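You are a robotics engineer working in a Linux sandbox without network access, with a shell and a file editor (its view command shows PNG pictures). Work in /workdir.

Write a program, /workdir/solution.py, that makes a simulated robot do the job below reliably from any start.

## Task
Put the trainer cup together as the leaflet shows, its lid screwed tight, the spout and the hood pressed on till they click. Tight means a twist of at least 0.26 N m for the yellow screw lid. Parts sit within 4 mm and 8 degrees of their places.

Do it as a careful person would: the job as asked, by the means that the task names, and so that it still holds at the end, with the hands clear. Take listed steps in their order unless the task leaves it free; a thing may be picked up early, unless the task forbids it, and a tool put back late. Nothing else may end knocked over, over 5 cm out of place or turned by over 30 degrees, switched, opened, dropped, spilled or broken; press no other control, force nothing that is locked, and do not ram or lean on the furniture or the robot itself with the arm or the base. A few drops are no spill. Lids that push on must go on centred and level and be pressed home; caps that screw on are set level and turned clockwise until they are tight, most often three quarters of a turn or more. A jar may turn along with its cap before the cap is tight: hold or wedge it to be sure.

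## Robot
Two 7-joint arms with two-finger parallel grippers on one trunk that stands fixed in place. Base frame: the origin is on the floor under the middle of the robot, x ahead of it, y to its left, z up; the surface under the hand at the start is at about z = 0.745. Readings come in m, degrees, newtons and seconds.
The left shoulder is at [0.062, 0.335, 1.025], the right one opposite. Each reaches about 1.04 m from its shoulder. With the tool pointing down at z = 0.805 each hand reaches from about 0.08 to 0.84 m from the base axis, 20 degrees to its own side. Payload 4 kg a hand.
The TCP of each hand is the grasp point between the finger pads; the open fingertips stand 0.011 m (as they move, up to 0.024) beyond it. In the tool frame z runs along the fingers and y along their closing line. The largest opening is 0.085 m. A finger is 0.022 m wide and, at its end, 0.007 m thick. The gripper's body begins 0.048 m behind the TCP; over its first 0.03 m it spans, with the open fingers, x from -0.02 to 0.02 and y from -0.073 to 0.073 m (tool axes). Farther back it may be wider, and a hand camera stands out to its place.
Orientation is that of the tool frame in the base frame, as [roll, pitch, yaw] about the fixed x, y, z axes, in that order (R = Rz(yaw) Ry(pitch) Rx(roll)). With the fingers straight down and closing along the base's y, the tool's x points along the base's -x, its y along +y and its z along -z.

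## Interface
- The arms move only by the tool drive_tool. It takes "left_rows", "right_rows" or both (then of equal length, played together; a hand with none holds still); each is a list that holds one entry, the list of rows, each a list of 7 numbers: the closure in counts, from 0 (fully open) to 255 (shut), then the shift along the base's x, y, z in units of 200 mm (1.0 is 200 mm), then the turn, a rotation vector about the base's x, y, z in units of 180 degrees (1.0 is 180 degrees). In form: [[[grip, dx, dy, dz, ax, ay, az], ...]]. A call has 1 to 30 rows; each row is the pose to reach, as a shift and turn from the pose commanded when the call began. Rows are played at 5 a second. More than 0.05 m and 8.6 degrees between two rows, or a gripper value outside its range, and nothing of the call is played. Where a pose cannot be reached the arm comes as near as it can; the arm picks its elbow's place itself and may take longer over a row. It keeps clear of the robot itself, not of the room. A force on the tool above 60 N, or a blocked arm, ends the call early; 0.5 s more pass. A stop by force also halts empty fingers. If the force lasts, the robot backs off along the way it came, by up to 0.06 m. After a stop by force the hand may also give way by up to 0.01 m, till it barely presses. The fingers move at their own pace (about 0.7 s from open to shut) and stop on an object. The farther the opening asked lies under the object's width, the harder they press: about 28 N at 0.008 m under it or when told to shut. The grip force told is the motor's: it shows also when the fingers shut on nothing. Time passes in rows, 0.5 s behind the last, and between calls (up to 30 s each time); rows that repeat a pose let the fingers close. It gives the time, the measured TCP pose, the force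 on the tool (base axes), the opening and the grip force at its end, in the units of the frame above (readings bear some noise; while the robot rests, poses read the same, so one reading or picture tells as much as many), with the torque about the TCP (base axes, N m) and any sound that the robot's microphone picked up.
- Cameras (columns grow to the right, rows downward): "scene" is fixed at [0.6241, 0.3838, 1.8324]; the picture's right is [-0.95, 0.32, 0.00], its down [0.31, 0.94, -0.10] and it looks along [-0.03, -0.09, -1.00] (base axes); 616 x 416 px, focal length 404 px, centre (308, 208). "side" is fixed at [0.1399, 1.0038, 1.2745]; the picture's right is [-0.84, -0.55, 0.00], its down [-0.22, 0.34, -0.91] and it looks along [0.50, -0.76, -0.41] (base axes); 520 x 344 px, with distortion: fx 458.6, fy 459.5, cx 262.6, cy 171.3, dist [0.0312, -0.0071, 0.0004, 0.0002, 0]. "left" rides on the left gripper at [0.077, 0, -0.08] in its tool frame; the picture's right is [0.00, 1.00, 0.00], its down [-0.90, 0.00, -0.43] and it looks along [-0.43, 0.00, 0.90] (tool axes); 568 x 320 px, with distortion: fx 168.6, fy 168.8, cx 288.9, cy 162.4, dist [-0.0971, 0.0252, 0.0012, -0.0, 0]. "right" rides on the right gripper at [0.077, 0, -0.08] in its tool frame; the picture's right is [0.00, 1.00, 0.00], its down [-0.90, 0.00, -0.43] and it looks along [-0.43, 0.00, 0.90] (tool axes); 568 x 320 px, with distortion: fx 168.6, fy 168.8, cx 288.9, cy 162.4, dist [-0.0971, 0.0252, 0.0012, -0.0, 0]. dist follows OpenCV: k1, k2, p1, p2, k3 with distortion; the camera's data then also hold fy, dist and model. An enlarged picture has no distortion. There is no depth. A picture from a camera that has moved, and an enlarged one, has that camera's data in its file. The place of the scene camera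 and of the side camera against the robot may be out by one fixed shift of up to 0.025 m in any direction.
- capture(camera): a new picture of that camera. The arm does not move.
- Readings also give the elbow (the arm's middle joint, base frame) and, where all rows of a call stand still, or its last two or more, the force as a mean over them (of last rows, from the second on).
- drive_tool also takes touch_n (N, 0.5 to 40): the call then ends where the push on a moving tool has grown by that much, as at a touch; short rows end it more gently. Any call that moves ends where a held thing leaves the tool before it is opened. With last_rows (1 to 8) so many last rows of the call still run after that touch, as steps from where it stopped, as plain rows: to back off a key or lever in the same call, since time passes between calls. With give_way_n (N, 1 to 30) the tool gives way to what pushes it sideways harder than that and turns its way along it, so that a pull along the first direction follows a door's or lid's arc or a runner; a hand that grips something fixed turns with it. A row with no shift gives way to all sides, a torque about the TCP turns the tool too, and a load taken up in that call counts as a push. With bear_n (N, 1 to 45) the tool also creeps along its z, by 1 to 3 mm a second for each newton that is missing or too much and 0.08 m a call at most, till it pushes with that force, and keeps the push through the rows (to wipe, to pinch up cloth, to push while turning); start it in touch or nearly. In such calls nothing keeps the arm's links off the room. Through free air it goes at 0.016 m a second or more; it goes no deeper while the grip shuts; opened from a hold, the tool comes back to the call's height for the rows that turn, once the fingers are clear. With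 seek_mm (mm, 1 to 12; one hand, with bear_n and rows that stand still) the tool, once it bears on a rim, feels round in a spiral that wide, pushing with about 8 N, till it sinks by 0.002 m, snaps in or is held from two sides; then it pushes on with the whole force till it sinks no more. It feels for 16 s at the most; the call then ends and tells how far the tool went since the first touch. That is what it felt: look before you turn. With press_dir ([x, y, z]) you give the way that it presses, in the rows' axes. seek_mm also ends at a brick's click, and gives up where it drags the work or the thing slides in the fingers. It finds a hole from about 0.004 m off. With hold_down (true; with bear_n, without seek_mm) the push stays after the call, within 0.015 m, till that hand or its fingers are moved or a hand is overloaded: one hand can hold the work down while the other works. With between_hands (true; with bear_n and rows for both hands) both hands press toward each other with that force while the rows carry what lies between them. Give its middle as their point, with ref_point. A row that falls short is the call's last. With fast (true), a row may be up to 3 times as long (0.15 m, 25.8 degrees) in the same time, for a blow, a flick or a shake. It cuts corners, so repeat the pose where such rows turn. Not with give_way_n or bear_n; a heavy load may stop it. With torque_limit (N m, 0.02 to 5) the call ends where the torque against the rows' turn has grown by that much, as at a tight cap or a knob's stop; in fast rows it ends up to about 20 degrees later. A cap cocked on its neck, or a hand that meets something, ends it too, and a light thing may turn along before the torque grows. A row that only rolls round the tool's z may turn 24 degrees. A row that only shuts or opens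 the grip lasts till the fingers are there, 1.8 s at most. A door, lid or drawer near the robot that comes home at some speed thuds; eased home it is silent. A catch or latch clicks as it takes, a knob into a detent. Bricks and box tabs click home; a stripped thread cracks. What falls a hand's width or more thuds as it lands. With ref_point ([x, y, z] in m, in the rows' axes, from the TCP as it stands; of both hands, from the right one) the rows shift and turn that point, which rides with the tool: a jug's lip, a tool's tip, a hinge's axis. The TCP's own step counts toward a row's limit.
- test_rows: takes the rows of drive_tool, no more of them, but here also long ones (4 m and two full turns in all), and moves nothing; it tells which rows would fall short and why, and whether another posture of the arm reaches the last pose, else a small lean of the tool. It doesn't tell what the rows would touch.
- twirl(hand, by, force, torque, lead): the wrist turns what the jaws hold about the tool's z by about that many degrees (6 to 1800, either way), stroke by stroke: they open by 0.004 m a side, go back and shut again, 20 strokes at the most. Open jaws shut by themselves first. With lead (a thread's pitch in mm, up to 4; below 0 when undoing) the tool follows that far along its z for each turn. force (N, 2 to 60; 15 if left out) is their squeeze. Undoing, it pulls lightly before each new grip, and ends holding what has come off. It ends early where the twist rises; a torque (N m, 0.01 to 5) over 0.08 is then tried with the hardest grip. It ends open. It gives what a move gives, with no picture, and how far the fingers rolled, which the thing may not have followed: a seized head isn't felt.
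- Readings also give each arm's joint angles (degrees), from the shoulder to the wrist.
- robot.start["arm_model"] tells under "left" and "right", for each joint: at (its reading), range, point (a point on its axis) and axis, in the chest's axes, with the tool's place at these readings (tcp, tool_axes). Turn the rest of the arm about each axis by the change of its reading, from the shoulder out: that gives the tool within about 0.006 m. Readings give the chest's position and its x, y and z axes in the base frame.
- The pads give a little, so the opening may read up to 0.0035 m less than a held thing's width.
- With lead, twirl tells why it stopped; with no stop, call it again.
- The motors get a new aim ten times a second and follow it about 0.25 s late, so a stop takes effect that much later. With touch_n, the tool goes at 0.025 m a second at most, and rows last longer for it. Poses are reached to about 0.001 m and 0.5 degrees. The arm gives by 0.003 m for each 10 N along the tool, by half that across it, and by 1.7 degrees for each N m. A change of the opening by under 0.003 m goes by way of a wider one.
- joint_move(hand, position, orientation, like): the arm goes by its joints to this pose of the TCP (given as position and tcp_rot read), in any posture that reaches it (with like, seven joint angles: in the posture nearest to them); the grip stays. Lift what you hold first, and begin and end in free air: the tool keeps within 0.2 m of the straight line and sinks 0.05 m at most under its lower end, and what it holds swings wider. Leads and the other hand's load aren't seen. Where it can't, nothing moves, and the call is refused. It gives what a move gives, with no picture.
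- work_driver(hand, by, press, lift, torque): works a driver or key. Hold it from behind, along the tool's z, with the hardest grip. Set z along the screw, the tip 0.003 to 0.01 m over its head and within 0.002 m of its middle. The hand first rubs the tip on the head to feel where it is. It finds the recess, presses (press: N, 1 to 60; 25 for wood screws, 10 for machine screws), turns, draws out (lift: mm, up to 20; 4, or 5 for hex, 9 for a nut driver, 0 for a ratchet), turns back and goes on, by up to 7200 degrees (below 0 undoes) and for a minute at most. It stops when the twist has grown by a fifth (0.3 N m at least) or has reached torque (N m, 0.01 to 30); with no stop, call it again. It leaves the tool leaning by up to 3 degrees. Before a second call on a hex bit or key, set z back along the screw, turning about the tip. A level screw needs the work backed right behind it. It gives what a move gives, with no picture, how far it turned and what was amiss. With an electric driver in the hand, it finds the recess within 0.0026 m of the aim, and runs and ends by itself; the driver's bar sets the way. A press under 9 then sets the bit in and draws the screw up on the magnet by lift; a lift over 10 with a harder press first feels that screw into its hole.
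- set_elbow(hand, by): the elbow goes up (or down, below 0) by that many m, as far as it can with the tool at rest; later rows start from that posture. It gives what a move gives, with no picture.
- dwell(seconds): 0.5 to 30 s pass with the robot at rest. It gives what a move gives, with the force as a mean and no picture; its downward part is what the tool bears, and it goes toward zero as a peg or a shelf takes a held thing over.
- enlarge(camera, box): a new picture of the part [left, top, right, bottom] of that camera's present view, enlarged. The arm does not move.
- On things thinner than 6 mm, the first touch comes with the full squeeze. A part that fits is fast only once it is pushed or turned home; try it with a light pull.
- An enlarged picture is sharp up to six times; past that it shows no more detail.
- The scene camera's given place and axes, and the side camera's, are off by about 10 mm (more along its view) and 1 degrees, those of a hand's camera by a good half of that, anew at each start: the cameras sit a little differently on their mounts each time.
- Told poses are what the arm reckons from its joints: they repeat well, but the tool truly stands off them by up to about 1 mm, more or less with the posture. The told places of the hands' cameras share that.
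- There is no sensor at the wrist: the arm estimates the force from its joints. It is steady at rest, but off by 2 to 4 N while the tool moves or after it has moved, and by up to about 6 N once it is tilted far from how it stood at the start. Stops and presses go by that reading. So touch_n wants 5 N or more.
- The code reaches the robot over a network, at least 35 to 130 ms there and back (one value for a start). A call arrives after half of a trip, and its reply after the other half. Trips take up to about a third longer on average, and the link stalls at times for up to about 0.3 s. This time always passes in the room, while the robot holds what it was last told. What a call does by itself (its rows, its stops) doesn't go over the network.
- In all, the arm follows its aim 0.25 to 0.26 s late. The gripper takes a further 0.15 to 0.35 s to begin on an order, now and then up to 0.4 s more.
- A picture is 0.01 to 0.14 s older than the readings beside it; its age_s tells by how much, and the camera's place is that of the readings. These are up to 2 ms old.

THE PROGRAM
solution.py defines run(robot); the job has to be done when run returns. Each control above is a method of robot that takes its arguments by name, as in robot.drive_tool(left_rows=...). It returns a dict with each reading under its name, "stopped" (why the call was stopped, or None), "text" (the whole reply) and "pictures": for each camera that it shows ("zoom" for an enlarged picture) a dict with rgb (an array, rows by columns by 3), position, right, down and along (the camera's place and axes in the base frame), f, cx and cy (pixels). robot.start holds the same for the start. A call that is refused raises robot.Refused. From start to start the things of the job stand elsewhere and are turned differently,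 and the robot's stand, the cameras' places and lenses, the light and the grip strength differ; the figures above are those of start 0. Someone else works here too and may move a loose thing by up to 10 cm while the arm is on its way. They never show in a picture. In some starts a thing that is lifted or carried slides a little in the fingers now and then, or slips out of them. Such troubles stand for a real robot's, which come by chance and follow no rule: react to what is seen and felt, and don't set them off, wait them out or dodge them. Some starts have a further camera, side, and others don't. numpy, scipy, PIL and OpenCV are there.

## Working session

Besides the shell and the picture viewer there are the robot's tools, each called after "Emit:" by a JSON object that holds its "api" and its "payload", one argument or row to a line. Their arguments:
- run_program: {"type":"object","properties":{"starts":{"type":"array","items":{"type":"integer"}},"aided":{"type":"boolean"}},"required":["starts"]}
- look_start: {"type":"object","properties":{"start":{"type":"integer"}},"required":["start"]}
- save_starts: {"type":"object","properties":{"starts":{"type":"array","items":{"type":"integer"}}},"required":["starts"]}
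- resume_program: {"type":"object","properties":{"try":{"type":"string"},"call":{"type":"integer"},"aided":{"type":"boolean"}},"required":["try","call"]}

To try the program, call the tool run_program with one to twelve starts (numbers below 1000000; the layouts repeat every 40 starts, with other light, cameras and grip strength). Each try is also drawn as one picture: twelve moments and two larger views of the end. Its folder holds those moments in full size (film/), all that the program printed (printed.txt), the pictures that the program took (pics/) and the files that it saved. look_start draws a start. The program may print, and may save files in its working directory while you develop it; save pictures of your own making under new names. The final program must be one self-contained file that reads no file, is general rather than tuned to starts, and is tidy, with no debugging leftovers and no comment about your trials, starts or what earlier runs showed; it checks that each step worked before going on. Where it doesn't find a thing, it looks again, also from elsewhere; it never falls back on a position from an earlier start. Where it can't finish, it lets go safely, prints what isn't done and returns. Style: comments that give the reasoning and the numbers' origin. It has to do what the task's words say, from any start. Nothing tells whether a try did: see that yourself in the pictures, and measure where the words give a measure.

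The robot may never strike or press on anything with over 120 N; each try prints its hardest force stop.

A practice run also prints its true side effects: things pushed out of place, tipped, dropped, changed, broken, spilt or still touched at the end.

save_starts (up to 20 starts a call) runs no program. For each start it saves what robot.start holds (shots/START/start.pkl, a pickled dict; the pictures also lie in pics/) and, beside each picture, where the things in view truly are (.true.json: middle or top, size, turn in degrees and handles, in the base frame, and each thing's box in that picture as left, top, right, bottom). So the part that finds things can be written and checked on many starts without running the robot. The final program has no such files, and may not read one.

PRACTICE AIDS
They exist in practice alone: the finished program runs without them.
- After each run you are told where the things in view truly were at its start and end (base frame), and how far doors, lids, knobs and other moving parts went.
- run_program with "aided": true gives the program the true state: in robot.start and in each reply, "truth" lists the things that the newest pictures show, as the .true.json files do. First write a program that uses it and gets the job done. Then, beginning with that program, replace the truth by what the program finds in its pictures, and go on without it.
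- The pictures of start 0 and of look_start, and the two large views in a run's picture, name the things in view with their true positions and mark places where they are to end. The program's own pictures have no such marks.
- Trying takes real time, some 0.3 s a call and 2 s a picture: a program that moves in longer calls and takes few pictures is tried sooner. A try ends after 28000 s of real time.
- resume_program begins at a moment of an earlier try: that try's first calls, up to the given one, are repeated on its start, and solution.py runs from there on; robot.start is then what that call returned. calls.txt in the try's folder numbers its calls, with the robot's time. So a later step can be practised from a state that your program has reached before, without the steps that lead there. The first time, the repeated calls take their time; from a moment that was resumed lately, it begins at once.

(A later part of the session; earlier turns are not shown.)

```bash
cd /workdir && cat dev/p1_vision.py
```

```text
"""Puts the trainer cup together as its leaflet shows.

The left hand stands the cup on a free patch of the table and brings it the handle ring, the
basket, the straw, the seal, the lid, the spout and the hood. The right hand's camera watches
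from the side, and the right hand holds the cup while the lid is screwed on. All places come
from laying the parts' known outlines on the hand cameras' pictures.
"""
from itertools import product

import cv2
import numpy as np
from scipy.spatial import ConvexHull
from scipy.spatial.transform import Rotation

MM = 0.001
TABLE = 0.745                       # height of the table top, from the robot's description
TRAY, RIM = 4 * MM, 12 * MM         # a tray's floor and rim, above the table
UP = np.array([0.0, 0.0, 1.0])


class Trouble(Exception):
    """A step that did not work."""


# ---------------------------------------------------------------- poses (4 x 4 matrices)

def pose(position=(0, 0, 0), axes=np.eye(3)):
    T = np.eye(4)
    T[:3, :3], T[:3, 3] = axes, position
    return T


def turn(vector):
    """Rotation matrix of a rotation vector in degrees."""
    return cv2.Rodrigues(np.radians(np.asarray(vector, float)))[0]


def turn_vector(axes):
    return Rotation.from_matrix(axes).as_rotvec(degrees=True)


def moved(T, shift=(0, 0, 0), vector=(0, 0, 0), about=None):
    """T turned about a point (its origin, if none is given) and shifted, in the outer axes."""
    R, about = turn(vector), T[:3, 3] if about is None else about
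    return pose(about + R @ (T[:3, 3] - about) + shift, R @ T[:3, :3])


def carry(T, points):
    return np.asarray(points) @ T[:3, :3].T + T[:3, 3]


def inverse(T):
    return pose(-T[:3, :3].T @ T[:3, 3], T[:3, :3].T)


def distance(a, b):
    """Between two places, as seen from above."""
    return float(np.hypot(a[0] - b[0], a[1] - b[1]))


def heading(vector):
    return np.degrees(np.arctan2(vector[1], vector[0]))


def wrap(angle, period=360):
    return (angle + period / 2) % period - period / 2


def lean(T):
    """Degrees between a thing's axis and the vertical."""
    return np.degrees(np.arccos(np.clip(T[2, 2], -1, 1)))


def righting(T):
    """The rotation vector that stands a thing's axis upright by the shortest way."""
    axis = np.cross(T[:3, 2], UP)
    return axis / max(np.linalg.norm(axis), 1e-9) * lean(T)


def tool_axes(bearing, tilt=0.0):
    """Fingers down with the camera toward `bearing`, then swung out that way by `tilt`."""
    return turn([0, 0, bearing]) @ turn([0, -tilt, 0]) @ np.diag([1.0, -1.0, -1.0])


class Body:
    """Anything with a pose, in the base frame or in that of the body that carries it."""

    def __init__(self):
        self.pose, self.carrier, self.pivot = np.eye(4), None, np.zeros(3)

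    def place(self):
        return self.pose if self.carrier is None else self.carrier.place() @ self.pose

    def position(self):
        return self.place()[:3, 3]

    def put(self, T, carrier=None):
        self.pose, self.carrier = T if carrier is None else inverse(carrier.place()) @ T, carrier


# ---------------------------------------------------------------- the parts

def circles(*profile):
    """Points on coaxial circles, each given as (radius, height) in mm."""
    a = np.linspace(0, 2 * np.pi, 60, endpoint=False)
    return np.vstack([np.c_[r * np.cos(a), r * np.sin(a), np.full_like(a, z)] for r, z in profile]) * MM


def faces(points):
    """The planes (outward normal, offset) round a convex piece."""
    return np.unique(ConvexHull(points).equations.round(5), axis=0)


def handles(*outline):
    """One stretch of both handles: an (x, z) outline in mm, 16 mm wide."""
    return [np.array([(side * x, y, z) for x, z in outline for y in (-8, 8)]) * MM for side in (1, -1)]


class Part(Body):
    """A part as convex pieces about its z axis, with its foot at z = 0.

    colour  a polygon round its colour (see View.chroma), or None if it has none
    grip    its width where it is held, and how high above its foot the fingertips end (mm)
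    seat    the height of its foot above the table once it is in its place (mm)
    bore    the two ends of a hole, as far as one can see into it
    """

    def __init__(self, name, colour, pieces, grip, seat, bore=()):
        super().__init__()
        self.name, self.pieces, self.bore, self.seat = name, pieces, list(bore), seat * MM
        self.width, self.tips = np.array(grip) * MM
        self.points, self.faces = np.vstack(pieces), [faces(piece) for piece in pieces]
        self.height = self.points[:, 2].max()
        self.radius = np.hypot(*self.points[:, :2].T).max()
        self.size = np.hypot(self.radius, self.height / 2)      # of the ball round its middle
        self.pivot = UP * (self.tips + 4 * MM)
        self.known, self.lost = False, False    # it has been seen; it has gone from where it was
        self.colour = None
        if colour:
            self.colour = cv2.fillPoly(np.zeros((800, 800), np.uint8), [np.int32(np.add(colour, 4) * 100)], 1)

    def middle(self):
        return carry(self.place(), UP * self.height / 2)

    def lowest(self):
        return carry(self.place(), self.points)[:, 2].min()

    def fallen(self):
        return lean(self.place()) > 25


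# The shapes are measured on enlarged side pictures of the parts. The seats follow from them: the
# ring lies on the cup's shoulder, the basket's flange on its neck, the straw's collar on the
# basket's floor, the seal on the flange, the lid on the seal, the spout and the hood on the lid.
CUP = Part("cup", [(-.16, -.06), (-2.5, -.25), (-2.5, -1.5), (-.16, -1.5)],
           [circles((28.2, 0), (29, 1), (29, 84), (28, 85)), circles((24, 85), (24, 108))], (48.5, 91), 0)
RING = Part("handle ring", [(.32, .13), (.38, .4), (.45, .75), (.47, 3), (1.3, 3), (1.3, .8), (.8, .25)],
            [circles((30, 48.5), (30, 56.3)), *handles((29, 48.6), (29, 56), (48.4, 56), (44, 48.6)),
             *handles((48.4, 56), (44, 48.6), (52.5, 40.5), (60, 44.4)), *handles((52.5, 40.5), (60, 44.4), (60, 8.5), (52.5, 9.5)),
             *handles((60, 8.5), (52.5, 9.5), (46, 4.6), (46, 0), (54, 0))],
            (60, 46), 36.3, [circles((25.2, 48.5)), circles((25.2, 56.3))])
BASKET = Part("fruit basket", [(-.06, .25), (-.7, .4), (-1.8, 1), (-1.8, 3), (-.06, 3)],
              [circles((17.5, 0), (19, 1.5), (19, 54.3)), circles((24, 54.3), (24, 62.3), (23.3, 63))], (48, 54), 53.7)
STRAW = Part("straw", None, [circles((4.2, 0), (5.6, 2), (5.6, 122), (3.6, 129)), circles((12, 51), (12, 55))],
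             (11.2, 113), 7.5, [circles((3.6, 129))] * 2)
SEAL = Part("seal ring", [(.2, .03), (.24, -.17), (1.3, -.85), (2.3, -.85), (2.3, .8), (1.2, .55), (.8, .2), (.5, .1)],
            [circles((15.3, 0), (16.3, 1), (16.3, 5.8)), circles((23.8, 5.8), (23.8, 12))], (48, 6.2), 111,
            [circles((13, 0)), circles((13, 12))])
LID = Part("screw lid", [(-.02, .5), (.15, .5), (.24, .95), (.29, 1.35), (.38, 1.6), (.38, 3.5), (-.02, 3.5)],
           [circles((29.3, 0), (29.3, 31.3), (28.6, 32)), circles((23.7, 32), (23.7, 38)), circles((10.4, 38), (10.4, 44))],
           (58.6, 15), 95)
SPOUT = Part("spout", [(-.3, -.04), (-3, -.15), (-3, .9), (-1.2, .7), (-.7, .38), (-.3, .15)],
             [circles((14.35, 0), (14.35, 14), (5.6, 19)), circles((5.6, 19), (5.3, 36))], (11, 20.5), 127)
HOOD = Part("hood", [(0, -.15), (.3, -.16), (.5, -.25), (1.4, -.75), (1.4, -1.8), (0, -1.8)],
            [circles((27, 0), (27, 31), (24.5, 39), (17, 44.5), (1, 46))], (54, 15), 127)
PARTS = [CUP, RING, BASKET, STRAW, SEAL, LID, SPOUT, HOOD]      # in the leaflet's order
SHEEN = 8 * MM                      # how wide the pale margin of a glossy part can be
WOOD = np.array([0.18, 0.27])       # the table's colour, where white is (0, 0)


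# ---------------------------------------------------------------- pictures

def sample(image, uv):
    uv = np.asarray(uv, np.float32)
    return cv2.remap(image, uv[..., 0], uv[..., 1], cv2.INTER_LINEAR, borderMode=cv2.BORDER_REPLICATE)


def grown(mask, pixels):
    disc = cv2.getStructuringElement(cv2.MORPH_ELLIPSE, (2 * pixels + 1,) * 2)
    return cv2.dilate(np.uint8(mask), disc) > 0


def hull(uv):
    """Indices of the convex hull's corners, its sides and their outward normals."""
    corners = cv2.convexHull(uv.astype(np.float32), returnPoints=False)[:, 0]
    sides = np.roll(uv[corners], -1, 0) - uv[corners]
    normals = sides[:, ::-1] * (1, -1) / np.maximum(np.hypot(*sides.T), 1e-9)[:, None]
    return corners, sides, normals


def outside_by(uv, region):
    """Pixels by which points lie outside the convex hull of `region`; below 0 inside it."""
    corners, _, normals = hull(region)
    return (uv @ normals.T - (region[corners] * normals).sum(1)).max(1)


def hidden(points, eye, planes):
    """Whether the sight line to each point comes within 1 mm of the convex piece in those planes."""
    near, far = (np.dot(ends, planes[:, :3].T) + planes[:, 3] - MM for ends in (eye, points))
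    crossing = near / np.where(near == far, 1e-9, near - far)
    return np.where(near >= far, crossing, 0).max(1) < np.where(near < far, crossing, 1).min(1, initial=1)


def level_grid(low, high, step, height):
    """Points of a level plane, x along the rows and y down the columns."""
    x, y = np.meshgrid(np.arange(low[0], high[0], step), np.arange(low[1], high[1], step))
    return np.dstack([x, y, np.full_like(x, height)])


def camera_pose(picture):
    axes = np.column_stack([picture[key] for key in ("right", "down", "along")])
    return pose(picture["position"], Rotation.from_matrix(axes).as_matrix())


class Camera(Body):
    """A hand camera's errors: its true pose in the frame of the told one, and its colour cast."""

    def __init__(self):
        super().__init__()
        self.cast = np.zeros(2)

    def balance(self, views):
        """Takes the cast from the table, which is most of what is warm in colour."""
        colours = np.vstack([view.chroma()[::3, ::3].reshape(-1, 2) for view in views])
        self.cast = self.cast + np.median(colours[(colours > 0.08).all(1)], 0) - WOOD
        for view in views:
            view.masks.clear()


class View:
    """One enlarged, and so undistorted, picture. `fingers` are blocks that may hide things."""

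    def __init__(self, picture, camera, fingers):
        self.camera, self.told = camera, camera_pose(picture)
        self.fingers = [faces(block) for block in fingers]
        self.f, self.centre = picture["f"], np.array([picture["cx"], picture["cy"]]) - 0.5
        self.rgb = cv2.GaussianBlur(picture["rgb"].astype(np.float32), (0, 0), 0.9)
        self.size = np.array(self.rgb.shape[1::-1])
        self.masks = {}

    def local(self, points):
        return carry(inverse(self.told @ self.camera.pose), points)

    def project(self, points):
        local = self.local(points)
        return local[..., :2] / np.maximum(local[..., 2:], 0.01) * self.f + self.centre

    def point_at(self, uv, height):
        """Where a pixel's ray meets the level plane at that height."""
        place = self.told @ self.camera.pose
        ray = place[:3, :3] @ np.append((np.asarray(uv) - self.centre) / self.f, 1)
        return place[:3, 3] + ray * (height - place[2, 3]) / min(ray[2], -1e-3)

    def shows(self, uv, border=0):
        return ((uv >= border) & (uv <= self.size - 1 - border)).all(-1)

    def at(self, image, points):
        """An image's values at a grid of points in the room; 0 beyond the picture."""
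        uv = self.project(points)
        return sample(np.float32(image), uv) * self.shows(uv)

    def chroma(self, rgb=None):
        """log(R/G) and log(G/B): a colour that shade and exposure hardly change."""
        light = np.log(np.maximum(self.rgb if rgb is None else rgb, 0) + 8)
        return (light[..., :2] - light[..., 1:] - self.camera.cast).astype(np.float32)

    def tinted(self, part, rgb):
        """Where the light has the part's colour."""
        a, b = np.moveaxis(np.clip((self.chroma(rgb) + 4) * 100, 0, 799).astype(int), -1, 0)
        return (part.colour[b, a] > 0) & (rgb.max(-1) > 28)

    def mask(self, part):
        if part not in self.masks:
            self.masks[part] = np.float32(self.tinted(part, self.rgb))
        return self.masks[part]

    def wood(self):
        a, b = np.moveaxis(cv2.blur(self.chroma(), (3, 3)) - WOOD, -1, 0)
        return (a > -0.08) & (a < 0.2) & (b > -0.14) & (b < 0.35)

    def silhouette(self, part, T):
        def filled(points):
            uv = np.int32(np.clip(self.project(carry(T, points)), -2e4, 2e4) * 8)
            return cv2.fillConvexPoly(np.zeros(self.size[::-1], np.uint8), cv2.convexHull(uv), 1, shift=3) > 0
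        first, *others = [filled(piece) for piece in part.pieces]
        solid = np.any([first, *others], 0)
        if part.bore:
            solid &= ~(filled(part.bore[0]) & filled(part.bore[1]))
        return solid | np.any(others, 0) if part is RING else solid

    def outline(self, part):
        """Points of the part's visible outline (in its own frame), their pixels and outward normals."""
        T = part.place()
        flat = [self.project(carry(T, piece)) for piece in part.pieces + part.bore]
        solid, bore = flat[:len(part.pieces)], flat[len(part.pieces):]
        found = []
        for i, (piece, uv) in enumerate(zip(part.pieces + part.bore, flat)):
            corners, sides, normals = hull(uv)
            ends = np.cumsum(np.hypot(*sides.T))
            along = np.linspace(0, ends[-1], int(np.clip(ends[-1] / 4, 12, 150)), endpoint=False)
            k = np.searchsorted(ends, along, "right")
            share = (1 - (ends[k] - along) / np.hypot(*sides[k].T))[:, None]
            points = piece[corners[k]] * (1 - share) + piece[np.roll(corners, -1)[k]] * share
            pixels, normals = self.project(carry(T, points)), normals[k]
            keep = self.shows(pixels, 3)
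            if i < len(solid):
                covers = solid[:i] + solid[i + 1:]
            else:
                normals, covers = -normals, solid[1:] if part is RING else []
                keep &= outside_by(pixels, bore[len(flat) - 1 - i]) < 0.1
            for region in covers:
                keep &= outside_by(pixels + normals, region) > 0.3
            found.append((points[keep], pixels[keep], normals[keep]))
        points, pixels, normals = (np.vstack(column) for column in zip(*found))
        sight = carry(T, points), (self.told @ self.camera.pose)[:3, 3]
        keep = ~np.any([hidden(*sight, planes) for planes in self.fingers], 0)
        for other in PARTS:
            if other.known and other is not part and self.overlap(part, other):
                local = [carry(inverse(other.place()), ends) for ends in sight]
                keep &= ~np.any([hidden(*local, planes) for planes in other.faces], 0)
        return points[keep], pixels[keep], normals[keep]

    def overlap(self, *parts):
        """Whether the balls round two parts overlap in the picture."""
        a, b = (self.project(part.middle()) for part in parts)
        return distance(a, b) < 1.5 * sum(part.size / self.pixel(part) for part in parts)

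    def pixel(self, part):
        """The size of a pixel at the part's distance."""
        return max(self.local(part.middle())[2], 0.03) / self.f

    def edges(self, part, pixels, normals, reach):
        """How far along each normal the part's true edge lies, and whether there is one.

        The colour picks the right edge; the steepest change of light then places it, which
        blur and the colour limits do not bias. Glossy plastic pales toward its outline, so the
        colour may end a little before the edge. The cup and the hood let light through, so
        their colour may show only once some share of the background is taken away.
        """
        if not len(pixels):
            return np.zeros(0), np.zeros(0, bool)
        fade = int(SHEEN / self.pixel(part)) + 1
        steps = np.arange(-reach - 3 - fade, reach + 4)
        at = pixels[:, None] + normals[:, None] * steps[:, None]
        light = sample(self.rgb, at[:, fade:])
        slope = np.linalg.norm(light[:, 2:] - light[:, :-2], axis=-1)
        score = slope[:, 2:-2] / (1 + (steps[fade + 3:-3] / reach) ** 2)
        score = score * (slope[:, 2:-2] >= np.maximum(slope[:, 1:-3], slope[:, 3:-1]))
        if part.colour is not None:
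            own = sample(self.mask(part), at)
            lately = np.maximum.accumulate(own + steps / fade, 1) - steps / fade
            through = np.any([self.tinted(part, light[:, :-6] - share * light[:, 6:]) for share in (0, .2, .4, .6)], 0)
            score = score * np.clip(np.maximum(through, lately[:, fade + 1:-5]) - own[:, fade + 6:], 0, 1)
        best = score.argmax(1)
        rows = np.arange(len(best))
        before, peak, after = (slope[rows, best + k] for k in (1, 2, 3))
        fraction = 0.5 * (after - before) / np.maximum(2 * peak - before - after, 1e-3)
        # Above the pictures' grain; with no colour to go by, above the wood's grain too.
        faint = 3 if part.colour is not None else 3 + 0.06 * light.mean((1, 2))
        return best - reach + np.clip(fraction, -1, 1), score[rows, best] > faint


def spread(shift=0.0, turns=0.0):
    """How far a pose may be off: along (mm) and about (degrees) its carrier's three axes."""
    return np.r_[np.broadcast_to(shift, 3) * MM, np.broadcast_to(turns, 3)]


def fit(sightings, unknown, reaches=(8, 4, 2, 1)):
    """Moves the bodies in `unknown` (body: spread) till the outlines lie on the pictures' edges.

    A sighting is a view and a part. Edges are sought within each of `reaches` (mm) in turn.
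    Returns, for each sighting, the share of its outline that fits.
    """
    starts = {body: body.pose for body in unknown}
    scales = np.concatenate(list(unknown.values()))
    free = np.flatnonzero(scales)

    def apply(x):
        change = np.zeros(len(scales))
        change[free] = x * scales[free]
        for (body, start), step in zip(starts.items(), change.reshape(-1, 6)):
            body.pose = moved(start, step[:3], step[3:], carry(start, body.pivot))

    def misses(x):
        apply(x)
        return [((view.project(carry(part.place(), points)) * normals).sum(1) - goal) / sigma
                for (view, part), (points, normals, goal, sigma) in zip(sightings, matches)]

    x = np.zeros(len(free))
    for reach in reaches:
        matches, counts, worth, scale = [], [], [], []
        for view, part in sightings:
            pixel = view.pixel(part)
            points, pixels, normals = view.outline(part)
            offset, seen = view.edges(part, pixels, normals, int(max(3, reach * MM / pixel)))
            sigma = np.hypot(0.5, 0.15 * MM / pixel)    # an edge is good to half a pixel, a shape to 0.15 mm
            matches.append((points[seen], normals[seen], ((pixels * normals).sum(1) + offset)[seen], sigma))
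            counts.append(len(points))
            worth += [30 / max(len(points), 30)] * seen.sum()   # neighbours err alike: 30 count at most
            scale += [max(1.5, 0.25 * reach * MM / pixel / sigma)] * seen.sum()
        miss = np.concatenate(misses(x))
        J = np.column_stack([np.concatenate(misses(x + step)) - miss for step in np.eye(len(x)) * 1e-3]) / 1e-3
        step = np.zeros(len(x))
        for loosen in (4, 3, 2, 1.5, 1, 1):             # stray edges lose their say bit by bit
            weight = np.array(worth) / (1 + ((miss + J @ step) / (np.array(scale) * loosen)) ** 2) ** 2
            step = -np.linalg.solve(J.T @ (J * weight[:, None]) + np.eye(len(x)), J.T @ (weight * miss) + x)
        x = x + step
        apply(x)
    return [np.sum(np.abs(miss) < 2.5) / max(count, 15) for miss, count in zip(misses(x), counts)]


# Ways a part may have slid in the fingers: along the tool's x and z (mm), and round its y (degrees).
SLIDES = sorted(((x, z, swing) for x in (0, 6, -6) for z in (0, 7, -7, 14) for swing in (0, 5, -5, 11, -11)
                 if not (x and z)), key=np.linalg.norm)


def refit(sightings, unknown, part):
    """Fits from the believed poses and then, till the first three sightings agree, from slid ones.

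    Returns their shares in the best fit.
    """
    before, best = {body: body.pose for body in unknown}, (-1, None, None)
    for (x, z, swing), reaches in [((0, 0, 0), (4, 2, 1))] + [(slide, (10, 6, 3, 1.5, 1)) for slide in SLIDES]:
        for body, T in before.items():
            body.pose = T
        part.pose = moved(part.pose, (x * MM, 0, z * MM), (0, swing, 0), carry(part.pose, part.pivot))
        shares = fit(sightings, unknown, reaches)[:3]
        if sum(shares) > best[0] + 0.1:         # a rival must be clearly better
            best = sum(shares), shares, {body: body.pose for body in unknown}
        if best[0] > 2.1 and min(best[1]) > 0.48:
            break
    for body, T in best[2].items():
        body.pose = T
    return best[1]
```

```bash
cd /workdir && cat dev/p2_find.py
```

```text
# ---------------------------------------------------------------- finding loose parts

# The lean at which each part lies on its side, from its shape.
LYING = {CUP: 90, RING: 66, BASKET: 85, STRAW: 95, SEAL: 90, LID: 90, SPOUT: 111, HOOD: 90}


def table_spread(part):
    """A loose part stands on the table or a tray; the seal and the ring may lean a little."""
    tilt = {SEAL: 8, RING: 2}.get(part, 0.2)
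    return spread((15, 15, 0 if part is STRAW else 3), (tilt, tilt, 15 if part is RING else 0))


def ground(part, *heights):
    """Brings a loose part's lowest point to a height above the table, or to between two."""
    lowest = part.lowest() - TABLE
    part.pose = moved(part.pose, UP * (np.clip(lowest, min(heights), max(heights)) - lowest))


def resting(part, spot, tilt, yaw):
    """The pose of a part that lies with its middle over a spot."""
    axes = turn(UP * yaw) @ turn([tilt, 0, 0])
    foot = np.append(spot[:2] - axes[:2, 2] * part.height / 2, TABLE + TRAY / 2 - (part.points @ axes[2]).min())
    return pose(foot, axes)


def candidates(view, part, tilt):
    """Poses with that lean that best explain the patches of the part's colour."""
    mask = view.mask(part) > 0
    gap = 2 + int(view.f * 0.05) * (part is RING)       # the ring's thin band may not show
    count, labels = cv2.connectedComponents(np.uint8(grown(mask, gap)))
    labels *= mask
    yaws = range(0, 360, 12) if tilt % 180 else range(0, 180, 12) if part is RING else [0]
    found = []
    for label in np.flatnonzero(np.bincount(labels.ravel(), minlength=count)[1:] > 25) + 1:
        patch, overlaps = labels == label, []
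        spot = view.point_at(np.argwhere(patch).mean(0)[::-1], TABLE + part.height / 2)
        for yaw in yaws:
            T = resting(part, spot, tilt, yaw)
            for _ in range(3):
                shape = view.silhouette(part, T)
                if not 0.3 < patch.sum() / max(shape.sum(), 1) < 2:
                    break
                T = moved(T, spot - view.point_at(np.argwhere(shape).mean(0)[::-1], spot[2]))
            else:
                overlaps.append(((shape & patch).sum() / (shape | patch).sum(), yaw, T))
        found += sorted(overlaps)[-3 if tilt % 180 else -1:]
    return [T for overlap, _, T in sorted(found, key=lambda choice: -choice[0])[:3] if overlap > 0.35]


def standing_straws(views):
    """The straw has no colour, but all views see its bore at one place: a dark dot in a light ring."""
    grid = level_grid((0.25, -0.3), (0.95, 0.9), 1.5 * MM, TABLE + TRAY + STRAW.height)
    dots, seen = [], []
    for view in views:
        light = np.log(view.rgb.min(-1) + 8)
        ring = np.min([view.at(light, grid + step) for step in circles((4.8, 0))[::8]], 0)
        dots.append(cv2.dilate(np.clip(ring - view.at(light, grid), 0, 0.5), np.ones((5, 5))))
        seen.append(view.shows(view.project(grid), 8))
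    score = (np.sqrt(dots) * seen).sum(0) / np.maximum(np.sum(seen, 0), min(2, len(views)))
    score, found = cv2.blur(score, (5, 5)), []
    for _ in range(5):
        row, column = np.unravel_index(score.argmax(), score.shape)
        found.append(pose([*grid[row, column, :2], TABLE + TRAY]))
        cv2.circle(score, (int(column), int(row)), 8, 0, -1)
    return found


def lying_straws(view):
    """On its side the straw is a bar 11 mm wide, with more blue in it than the wood or tray beside it."""
    grid = level_grid((0.1, -0.3), (0.95, 0.9), 2 * MM, TABLE + 9 * MM)
    blue = np.where(view.shows(view.project(grid)), view.at(np.log(view.rgb[..., 2] + 8), grid), 9).astype(np.float32)
    bars, offsets = [], np.mgrid[-30:31, -30:31][::-1].T.swapaxes(0, 1) * 2
    for yaw in range(0, 180, 5):
        across, along = np.moveaxis(offsets @ turn(UP * yaw)[:2, :2], -1, 0)
        strips = [np.float32((np.abs(along) < 55) & (np.abs(across - aside) < 3)) for aside in (0, 10, -10)]
        middle, *sides = [cv2.filter2D(blue, -1, strip / strip.sum()) for strip in strips]
        bars.append(middle - np.maximum(*sides) - (cv2.dilate(blue, np.ones((15, 15))) > 8))
    score, yaws, found = np.max(bars, 0), 5 * np.argmax(bars, 0), []
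    for _ in range(3):
        row, column = np.unravel_index(score.argmax(), score.shape)
        found += [resting(STRAW, grid[row, column], LYING[STRAW], yaws[row, column] + end) for end in (0, 180)]
        cv2.circle(score, (int(column), int(row)), 20, -9, -1)
    return found


def in_sight(views, part):
    return [(view, part) for view in views
            if view.shows(view.project(part.middle()), 5) and len(view.outline(part)[0]) >= 15]


def guesses(part, views, any_way=False):
    """Rough poses of a part on the table: upright, or any way up that it can rest."""
    if part is STRAW:
        return standing_straws(views) + [T for view in views if any_way for T in lying_straws(view)]
    tilts = {SEAL: (0, 180), SPOUT: (0, LYING[SPOUT])}.get(part, (0, LYING[part], 180)) if any_way else (0,)
    return [T for view in views for tilt in tilts for T in candidates(view, part, tilt)]


def locate(part, views, poses, any_way=False, carrier=None):
    """Gives a part the one of these poses that fits the views best. Returns its share, or 0.

    The leaflet's drawings have the parts' colours too, but neither their outlines nor, taken
    to stand on the table, the same place in different views.
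    """
    limits = spread((15, 15, 5), (10, 10, 15)) if any_way else table_spread(part)
    reaches = (12, 8, 4, 2, 1) if any_way else (4, 2, 1) if part is STRAW else (8, 4, 2)
    best = (0, part.pose, part.carrier)
    for T in poses:
        part.put(T, carrier)
        sightings = in_sight(views, part)
        if sightings:
            shares = fit(sightings, {part: limits}, reaches)
            # Chance edges fit up to half of the straw's outline, so it needs several good views.
            enough = len(shares) >= 3 and np.mean(shares) > 0.54 if part is STRAW else max(shares) > 0.5
            share = np.mean(shares) - 0.03 * part.fallen()      # in doubt, it has stayed upright
            if enough and share > best[0]:
                if carrier is None:
                    ground(part, 0, RIM if any_way and part.fallen() else TRAY)
                best = (share, part.pose, carrier)
    share, part.pose, part.carrier = best
    part.known |= share > 0
    return share
```

```bash
cd /workdir && cat dev/p3_arm.py
```

```text
# ---------------------------------------------------------------- the arms

OPEN = 0.0853                       # the opening at 0 counts; it falls evenly to nothing at 255
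UPPER, FORE, WRIST = 0.421, 0.314, 0.31     # shoulder to elbow, to wrist, to TCP (arm model)
REACH = (0.26, 0.715)               # shoulder to wrist, with 2 cm to spare on both elbow limits
BENDS = np.array([100, 105, 160])   # degrees that the wrist's three joints take with ease
TRUNK = 0.27                        # the wrist keeps this far from the robot's axis


def fingertip(opening):
    """How far the fingertips stand beyond the TCP: they swing on links 57 mm long."""
    return 0.011 + np.sqrt(0.0567 ** 2 - (opening / 2 - 0.005) ** 2) - 0.0425


def block(spans, step):
    """Points that fill a box, given by its x, y and z spans in mm."""
    axes = [np.linspace(a, b, int(np.ceil(abs(b - a) / step)) + 1) for a, b in spans]
    return np.stack(np.meshgrid(*axes), -1).reshape(-1, 3) * MM


def finger_blocks(opening, step=99):
    """Pad, stiffener and link of each finger, in the tool frame."""
    w, e = opening / 2 / MM, fingertip(opening) / MM
    return [block((x, np.multiply(y, side), z), step) for side in (1, -1) for x, y, z in (
        ((-11, 11), (w, w + 7), (e - 38, e)), ((-8, 8), (w + 7, w + 13), (e - 45, e - 7)),
        ((-18, 18), (w, w + 31), (e - 62, e - 40)))]


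# The gripper's body, its base, the camera, its housing and the wrist, each a few mm too large.
HAND = np.vstack([block(spans, 25) for spans in (
    ((-23, 23), (-78, 78), (-97, -47)), ((-60, 45), (-48, 48), (-180, -84)),
    ((45, 103), (-17, 17), (-120, -84)), ((45, 84), (-49, 49), (-175, -140)))]
    + [block(((-55, 55), (-55, 55), (-360, -200)), 55)])
PALM = block(((-22, 22), (-45, 45), (-85, -47)), 99)    # what the hand's own camera sees of its body


def hand_points(opening):
    return np.vstack([HAND, *finger_blocks(opening, 8)])


def column(points):
    """An upright cylinder round the points: x, y, radius, top. Obstacles are kept as these."""
    centre = (points.min(0) + points.max(0)) / 2
    return [*centre[:2], np.hypot(*(points - centre)[:, :2].T).max(), points[:, 2].max()]


def gaps(points, columns):
    """For each point and column: how far the point is beside it, and how far above it."""
    x, y, radius, top = np.reshape(columns, (-1, 4)).T
    return np.hypot(points[:, :1] - x, points[:, 1:2] - y) - radius, points[:, 2:] - top


def room(points, columns, most):
    """How far the points stay from the columns, up to `most`; below 0 if they are inside one."""
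    return np.maximum(*gaps(points, columns)).min(initial=most)


def bearing_of(T):
    """The bearing of tool_axes, read from the closing line, which stays about level."""
    return wrap(heading(T[:3, 1]) + 90)


def joint_angles(axes):
    """Angles about z, y and z that make up a rotation, with the first of them near zero."""
    a, b, c = Rotation.from_matrix(axes).as_euler("ZYZ", degrees=True)
    return [a, b, c] if abs(a) < 100 else [wrap(a + 180), -b, wrap(c + 180)]


class Arm(Body):
    """One arm. `pose` is where its TCP was measured, `goal` where it was last sent."""

    def __init__(self, robot, hand):
        super().__init__()
        self.robot, self.hand, self.camera = robot, hand, Camera()
        self.readings, self.clicked, self.other = {}, False, None
        self.closure, self.width = 0, 0             # what the fingers were told, and what they shut on
        self.note(robot.start)
        self.lens = robot.start["pictures"][hand]
        self.mount = inverse(self.pose) @ camera_pose(self.lens)
        self.shoulder = np.add(robot.start["chest position"], robot.start["arm_model"][hand]["point"][1])
        self.goal, self.bearing = self.pose, 0      # `bearing` counts on beyond half a turn

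    def reading(self, name):
        return self.readings[f"{self.hand}_{name}"]

    def note(self, reply):
        if f"{self.hand}_position" in reply:
            self.readings = reply
            self.pose = pose(self.reading("position"),
                             Rotation.from_euler("xyz", self.reading("tcp_rot"), degrees=True).as_matrix())

    def call(self, control, **arguments):
        reply = getattr(self.robot, control)(**arguments)
        self.note(reply)
        self.other.note(reply)
        self.clicked |= any(line.startswith("heard") and ("snap" in line or "click" in line)
                            for line in reply["text"].splitlines())
        return reply

    def aim(self, T):
        self.goal = T
        self.bearing += wrap(bearing_of(T) - self.bearing)

    def play(self, poses, **options):
        """Plays one row for each pose. Returns why it stopped early, or None."""
        while poses:
            rows = []
            for T in poses[:30]:
                vector = turn_vector(T[:3, :3] @ self.goal[:3, :3].T)
                if np.linalg.norm(vector) > 155:        # a rotation vector flips over at 180
                    break
                rows.append([self.closure, *map(float, np.r_[(T - self.goal)[:3, 3] / 0.2, vector / 180])])
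            reply = self.call("drive_tool", **{f"{self.hand}_rows": [rows]}, **options)
            if reply["stopped"]:
                self.aim(self.pose)
                return reply["stopped"]
            self.aim(poses[len(rows) - 1])
            poses = poses[len(rows):]
            if "bear_n" in options:                     # the aim has crept on: 0.3 mm for each N
                sunk = self.pose[2, 3] - 0.3 * MM * options["bear_n"] - self.goal[2, 3]
                self.goal, poses = moved(self.goal, UP * sunk), [moved(T, UP * sunk) for T in poses]
        return None

    def drive(self, *targets, step=45 * MM, rest=0, **options):
        """Straight lines through the targets, then `rest` rows to settle."""
        poses = []
        for target in targets:
            start = poses[-1] if poses else self.goal
            shift, vector = (target - start)[:3, 3], turn_vector(target[:3, :3] @ start[:3, :3].T)
            count = int(np.ceil(max(np.linalg.norm(shift) / step, np.linalg.norm(vector) / 8.4, 0.1)))
            poses += [moved(start, shift * k / count, vector * k / count) for k in range(1, count + 1)]
        return self.play(poses + poses[-1:] * rest, **options)

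    def move(self, *targets, **options):
        """A drive that nothing should stop."""
        stopped = self.drive(*targets, **options)
        if stopped:
            raise Trouble(f"the {self.hand} hand was {stopped}")
        if np.linalg.norm((self.pose - self.goal)[:3, 3]) > 0.012:
            self.aim(self.pose)
            raise Trouble(f"the {self.hand} arm fell short")

    def unwound(self, T):
        """A pose's bearing within the last joint's range, whose middle lies straight out from the shoulder."""
        middle = heading(T[:3, 3] - self.shoulder)
        return middle + wrap(bearing_of(T) - middle)

    def swing(self, T, joints):
        """Goes by the joints, high above the table, into the posture nearest to the one given."""
        order = dict(hand=self.hand, position=T[:3, 3].tolist(), like=[float(angle) for angle in joints],
                     orientation=Rotation.from_matrix(T[:3, :3]).as_euler("xyz", degrees=True).tolist())
        try:
            reply = self.call("joint_move", **order)
        except self.robot.Refused:          # too much for one move: the tool goes ahead by itself
            self.drive(*self.route(T, [], TABLE + 0.18))
            reply = self.call("joint_move", **order)
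        self.bearing = self.unwound(T)
        self.aim(self.pose)
        if reply["stopped"]:
            raise Trouble(f"the {self.hand} arm was {reply['stopped']}")

    def roll(self, angle):
        """Turns the upright hand about the vertical."""
        count = int(np.ceil(abs(angle) / 90 + 1e-6))
        self.move(*[moved(self.goal, vector=UP * angle * k / count) for k in range(1, count + 1)], rest=1)

    def set_fingers(self, opening, wait=True):
        self.closure = int(np.clip(round(255 * (1 - opening / OPEN)), 0, 255))
        if wait:
            self.play([self.goal] * 2)

    def asked(self):
        return OPEN * (1 - self.closure / 255)

    def load(self):
        return next((part for part in PARTS if part.carrier is self), None)

    def grasp(self, width):
        self.width = width
        self.set_fingers(width - 10 * MM)           # 8 mm under the width is the full squeeze
        return self.holds()

    def holds(self):
        return abs(self.reading("opening") - self.width) < 3.5 * MM     # the pads give that much

    def shortfall(self, T):
        """The level shift that would bring a pose within the arm's reach."""
        arm = carry(T, -WRIST * UP) - self.shoulder
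        level = np.hypot(*arm[:2])
        near, far = np.sqrt(np.maximum(np.square(REACH) - arm[2] ** 2, 0))
        return np.append(arm[:2] / level, 0) * (np.clip(level, near, far) - level)

    def posture(self, T, swivel=0):
        """The joint angles for a pose, with the elbow up or swung to the left by `swivel` degrees."""
        arm = carry(T, -WRIST * UP) - self.shoulder
        way, span = arm / np.linalg.norm(arm), np.clip(np.linalg.norm(arm), *REACH)
        polar, raised, elbow = np.degrees(np.arccos([way[2], (span ** 2 + UPPER ** 2 - FORE ** 2) / (2 * span * UPPER),
                                                     (span ** 2 - UPPER ** 2 - FORE ** 2) / (2 * UPPER * FORE)]))
        upper = turn(-way * swivel) @ turn(UP * heading(arm)) @ turn([0, polar - raised + 1e-3, 0])
        wrist = (upper @ turn([0, elbow, 0])).T @ T[:3, :3] @ turn(UP * 180)
        return np.r_[np.multiply(joint_angles(upper), (-1, 1, 1)), elbow, joint_angles(wrist)]

    def strain(self, T, swivel=0):
        """By how many mm and degrees a pose lies beyond the arm's easy reach."""
        lengths = np.linalg.norm(self.shortfall(T)) + max(TRUNK - distance(carry(T, -WRIST * UP), (0, 0)), 0)
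        return lengths / MM + np.maximum(np.abs(self.posture(T, swivel)[4:]) - BENDS, 0).sum()

    def reaches(self, *poses, swivel=0):
        return not any(self.strain(T, swivel) for T in poses)

    def swivel_for(self, *poses):
        """The elbow's place that reaches all the poses with the wrist least twisted, or None."""
        swivels = [swivel for swivel in (0, 25, 50, 75, -25) if self.reaches(*poses, swivel=swivel)]
        return min(swivels, key=lambda swivel: abs(self.posture(poses[0], swivel)[4]) + abs(swivel) / 2, default=None)

    def route(self, target, columns, floor, bow=0):
        """Poses to the target, bowed out sideways, with the hand and its load above the floor and the columns."""
        load = self.load()
        points = np.vstack([hand_points(max(self.reading("opening"), self.asked()))]
                           + [carry(part.pose, part.points[::3]) for part in [load] if part])
        swing, shift = self.unwound(target) - self.bearing, (target - self.goal)[:3, 3]
        length = distance(shift, (0, 0))
        tip = turn_vector(turn([0, 0, -swing]) @ target[:3, :3] @ self.goal[:3, :3].T)
        step, margin, slope = (0.018, 0.012, 2) if load else (0.04, 0.02, 1)
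        count = int(np.ceil(max(length / step, np.hypot(swing, np.linalg.norm(tip)) / 8, 1)))
        way, heights = [], []
        for t in np.linspace(0, 1, count + 1):
            aside = np.cross(UP, shift) * bow * np.sin(np.pi * t)
            T = moved(moved(self.goal, shift * t + aside, tip * t), vector=UP * swing * t)
            way.append(moved(T, self.shortfall(T)))
            beside, above = gaps(carry(way[-1], points), columns)
            lowest = min(carry(T, points)[:, 2].min() - floor, above[beside < margin + 0.01].min(initial=1))
            heights.append(T[2, 3] + margin - lowest)
        heights[0], heights[-1] = max(heights[0], self.goal[2, 3]), max(heights[-1], target[2, 3])
        if not load:                                    # an empty hand rises and sinks only once
            heights = np.minimum(np.maximum.accumulate(heights), np.maximum.accumulate(heights[::-1])[::-1])
        run = np.linspace(0, length, count + 1)
        heights = (heights - slope * np.abs(run - run[:, None])).max(1)
        way = [moved(T, UP * (height - T[2, 3])) for T, height in zip(way, heights)]
        return [moved(T, self.shortfall(T)) for T in way + [target]]

    def travel(self, target, columns, floor, rest=2):
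        """A load goes slowly, low, and round things rather than over them, so that a slip does little harm."""
        def risk(way):
            x, y, z = np.transpose([T[:3, 3] for T in way])
            over_edge = x.min() < min(x[0], x[-1]) - 0.01
            return np.hypot(np.diff(x), np.diff(y)) @ (z[1:] - z.min() + 0.04) + over_edge
        if self.load():
            ways = [self.route(target, columns, floor, bow) for bow in np.linspace(-0.4, 0.4, 9)]
            self.move(*min(ways, key=risk), step=0.024, rest=rest)
        else:
            self.move(*self.route(target, columns, floor), rest=rest)

    def look(self, centre=None, radius=None):
        """A view of a ball, or of all that the camera sees. The arm must be at rest and free."""
        size = np.array(self.lens["rgb"].shape[1::-1])
        box = np.r_[0, 0, size]
        if centre is not None:
            local = carry(inverse(self.pose @ self.mount @ self.camera.pose), centre)
            local = local + np.vstack([np.eye(3)[:2], -np.eye(3)[:2]]) * radius
            flat = np.clip(local[:, :2] / np.maximum(local[:, 2:], 0.01), -1.6, 1.6)
            square = (flat ** 2).sum(1, keepdims=True)
            k1, k2 = self.lens["dist"][:2]
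            uv = flat * (1 + k1 * square + k2 * square ** 2) * self.lens["f"] + (self.lens["cx"], self.lens["cy"])
            half = size * np.clip((np.ptp(uv, axis=0) / size).max(), 1 / 6, 1) / 2
            middle = np.clip((uv.min(0) + uv.max(0)) / 2, half, size - half)
            box = np.r_[middle - half, middle + half]
        picture = self.call("enlarge", camera=self.hand, box=[int(v) for v in box])["pictures"]["zoom"]
        self.pose = camera_pose(picture) @ inverse(self.mount)      # steadier than the TCP's reading
        fingers = [carry(arm.pose, points) for arm in (self, self.other)
                   for points in finger_blocks(arm.reading("opening")) + [PALM]]
        return View(picture, self.camera, fingers)
```

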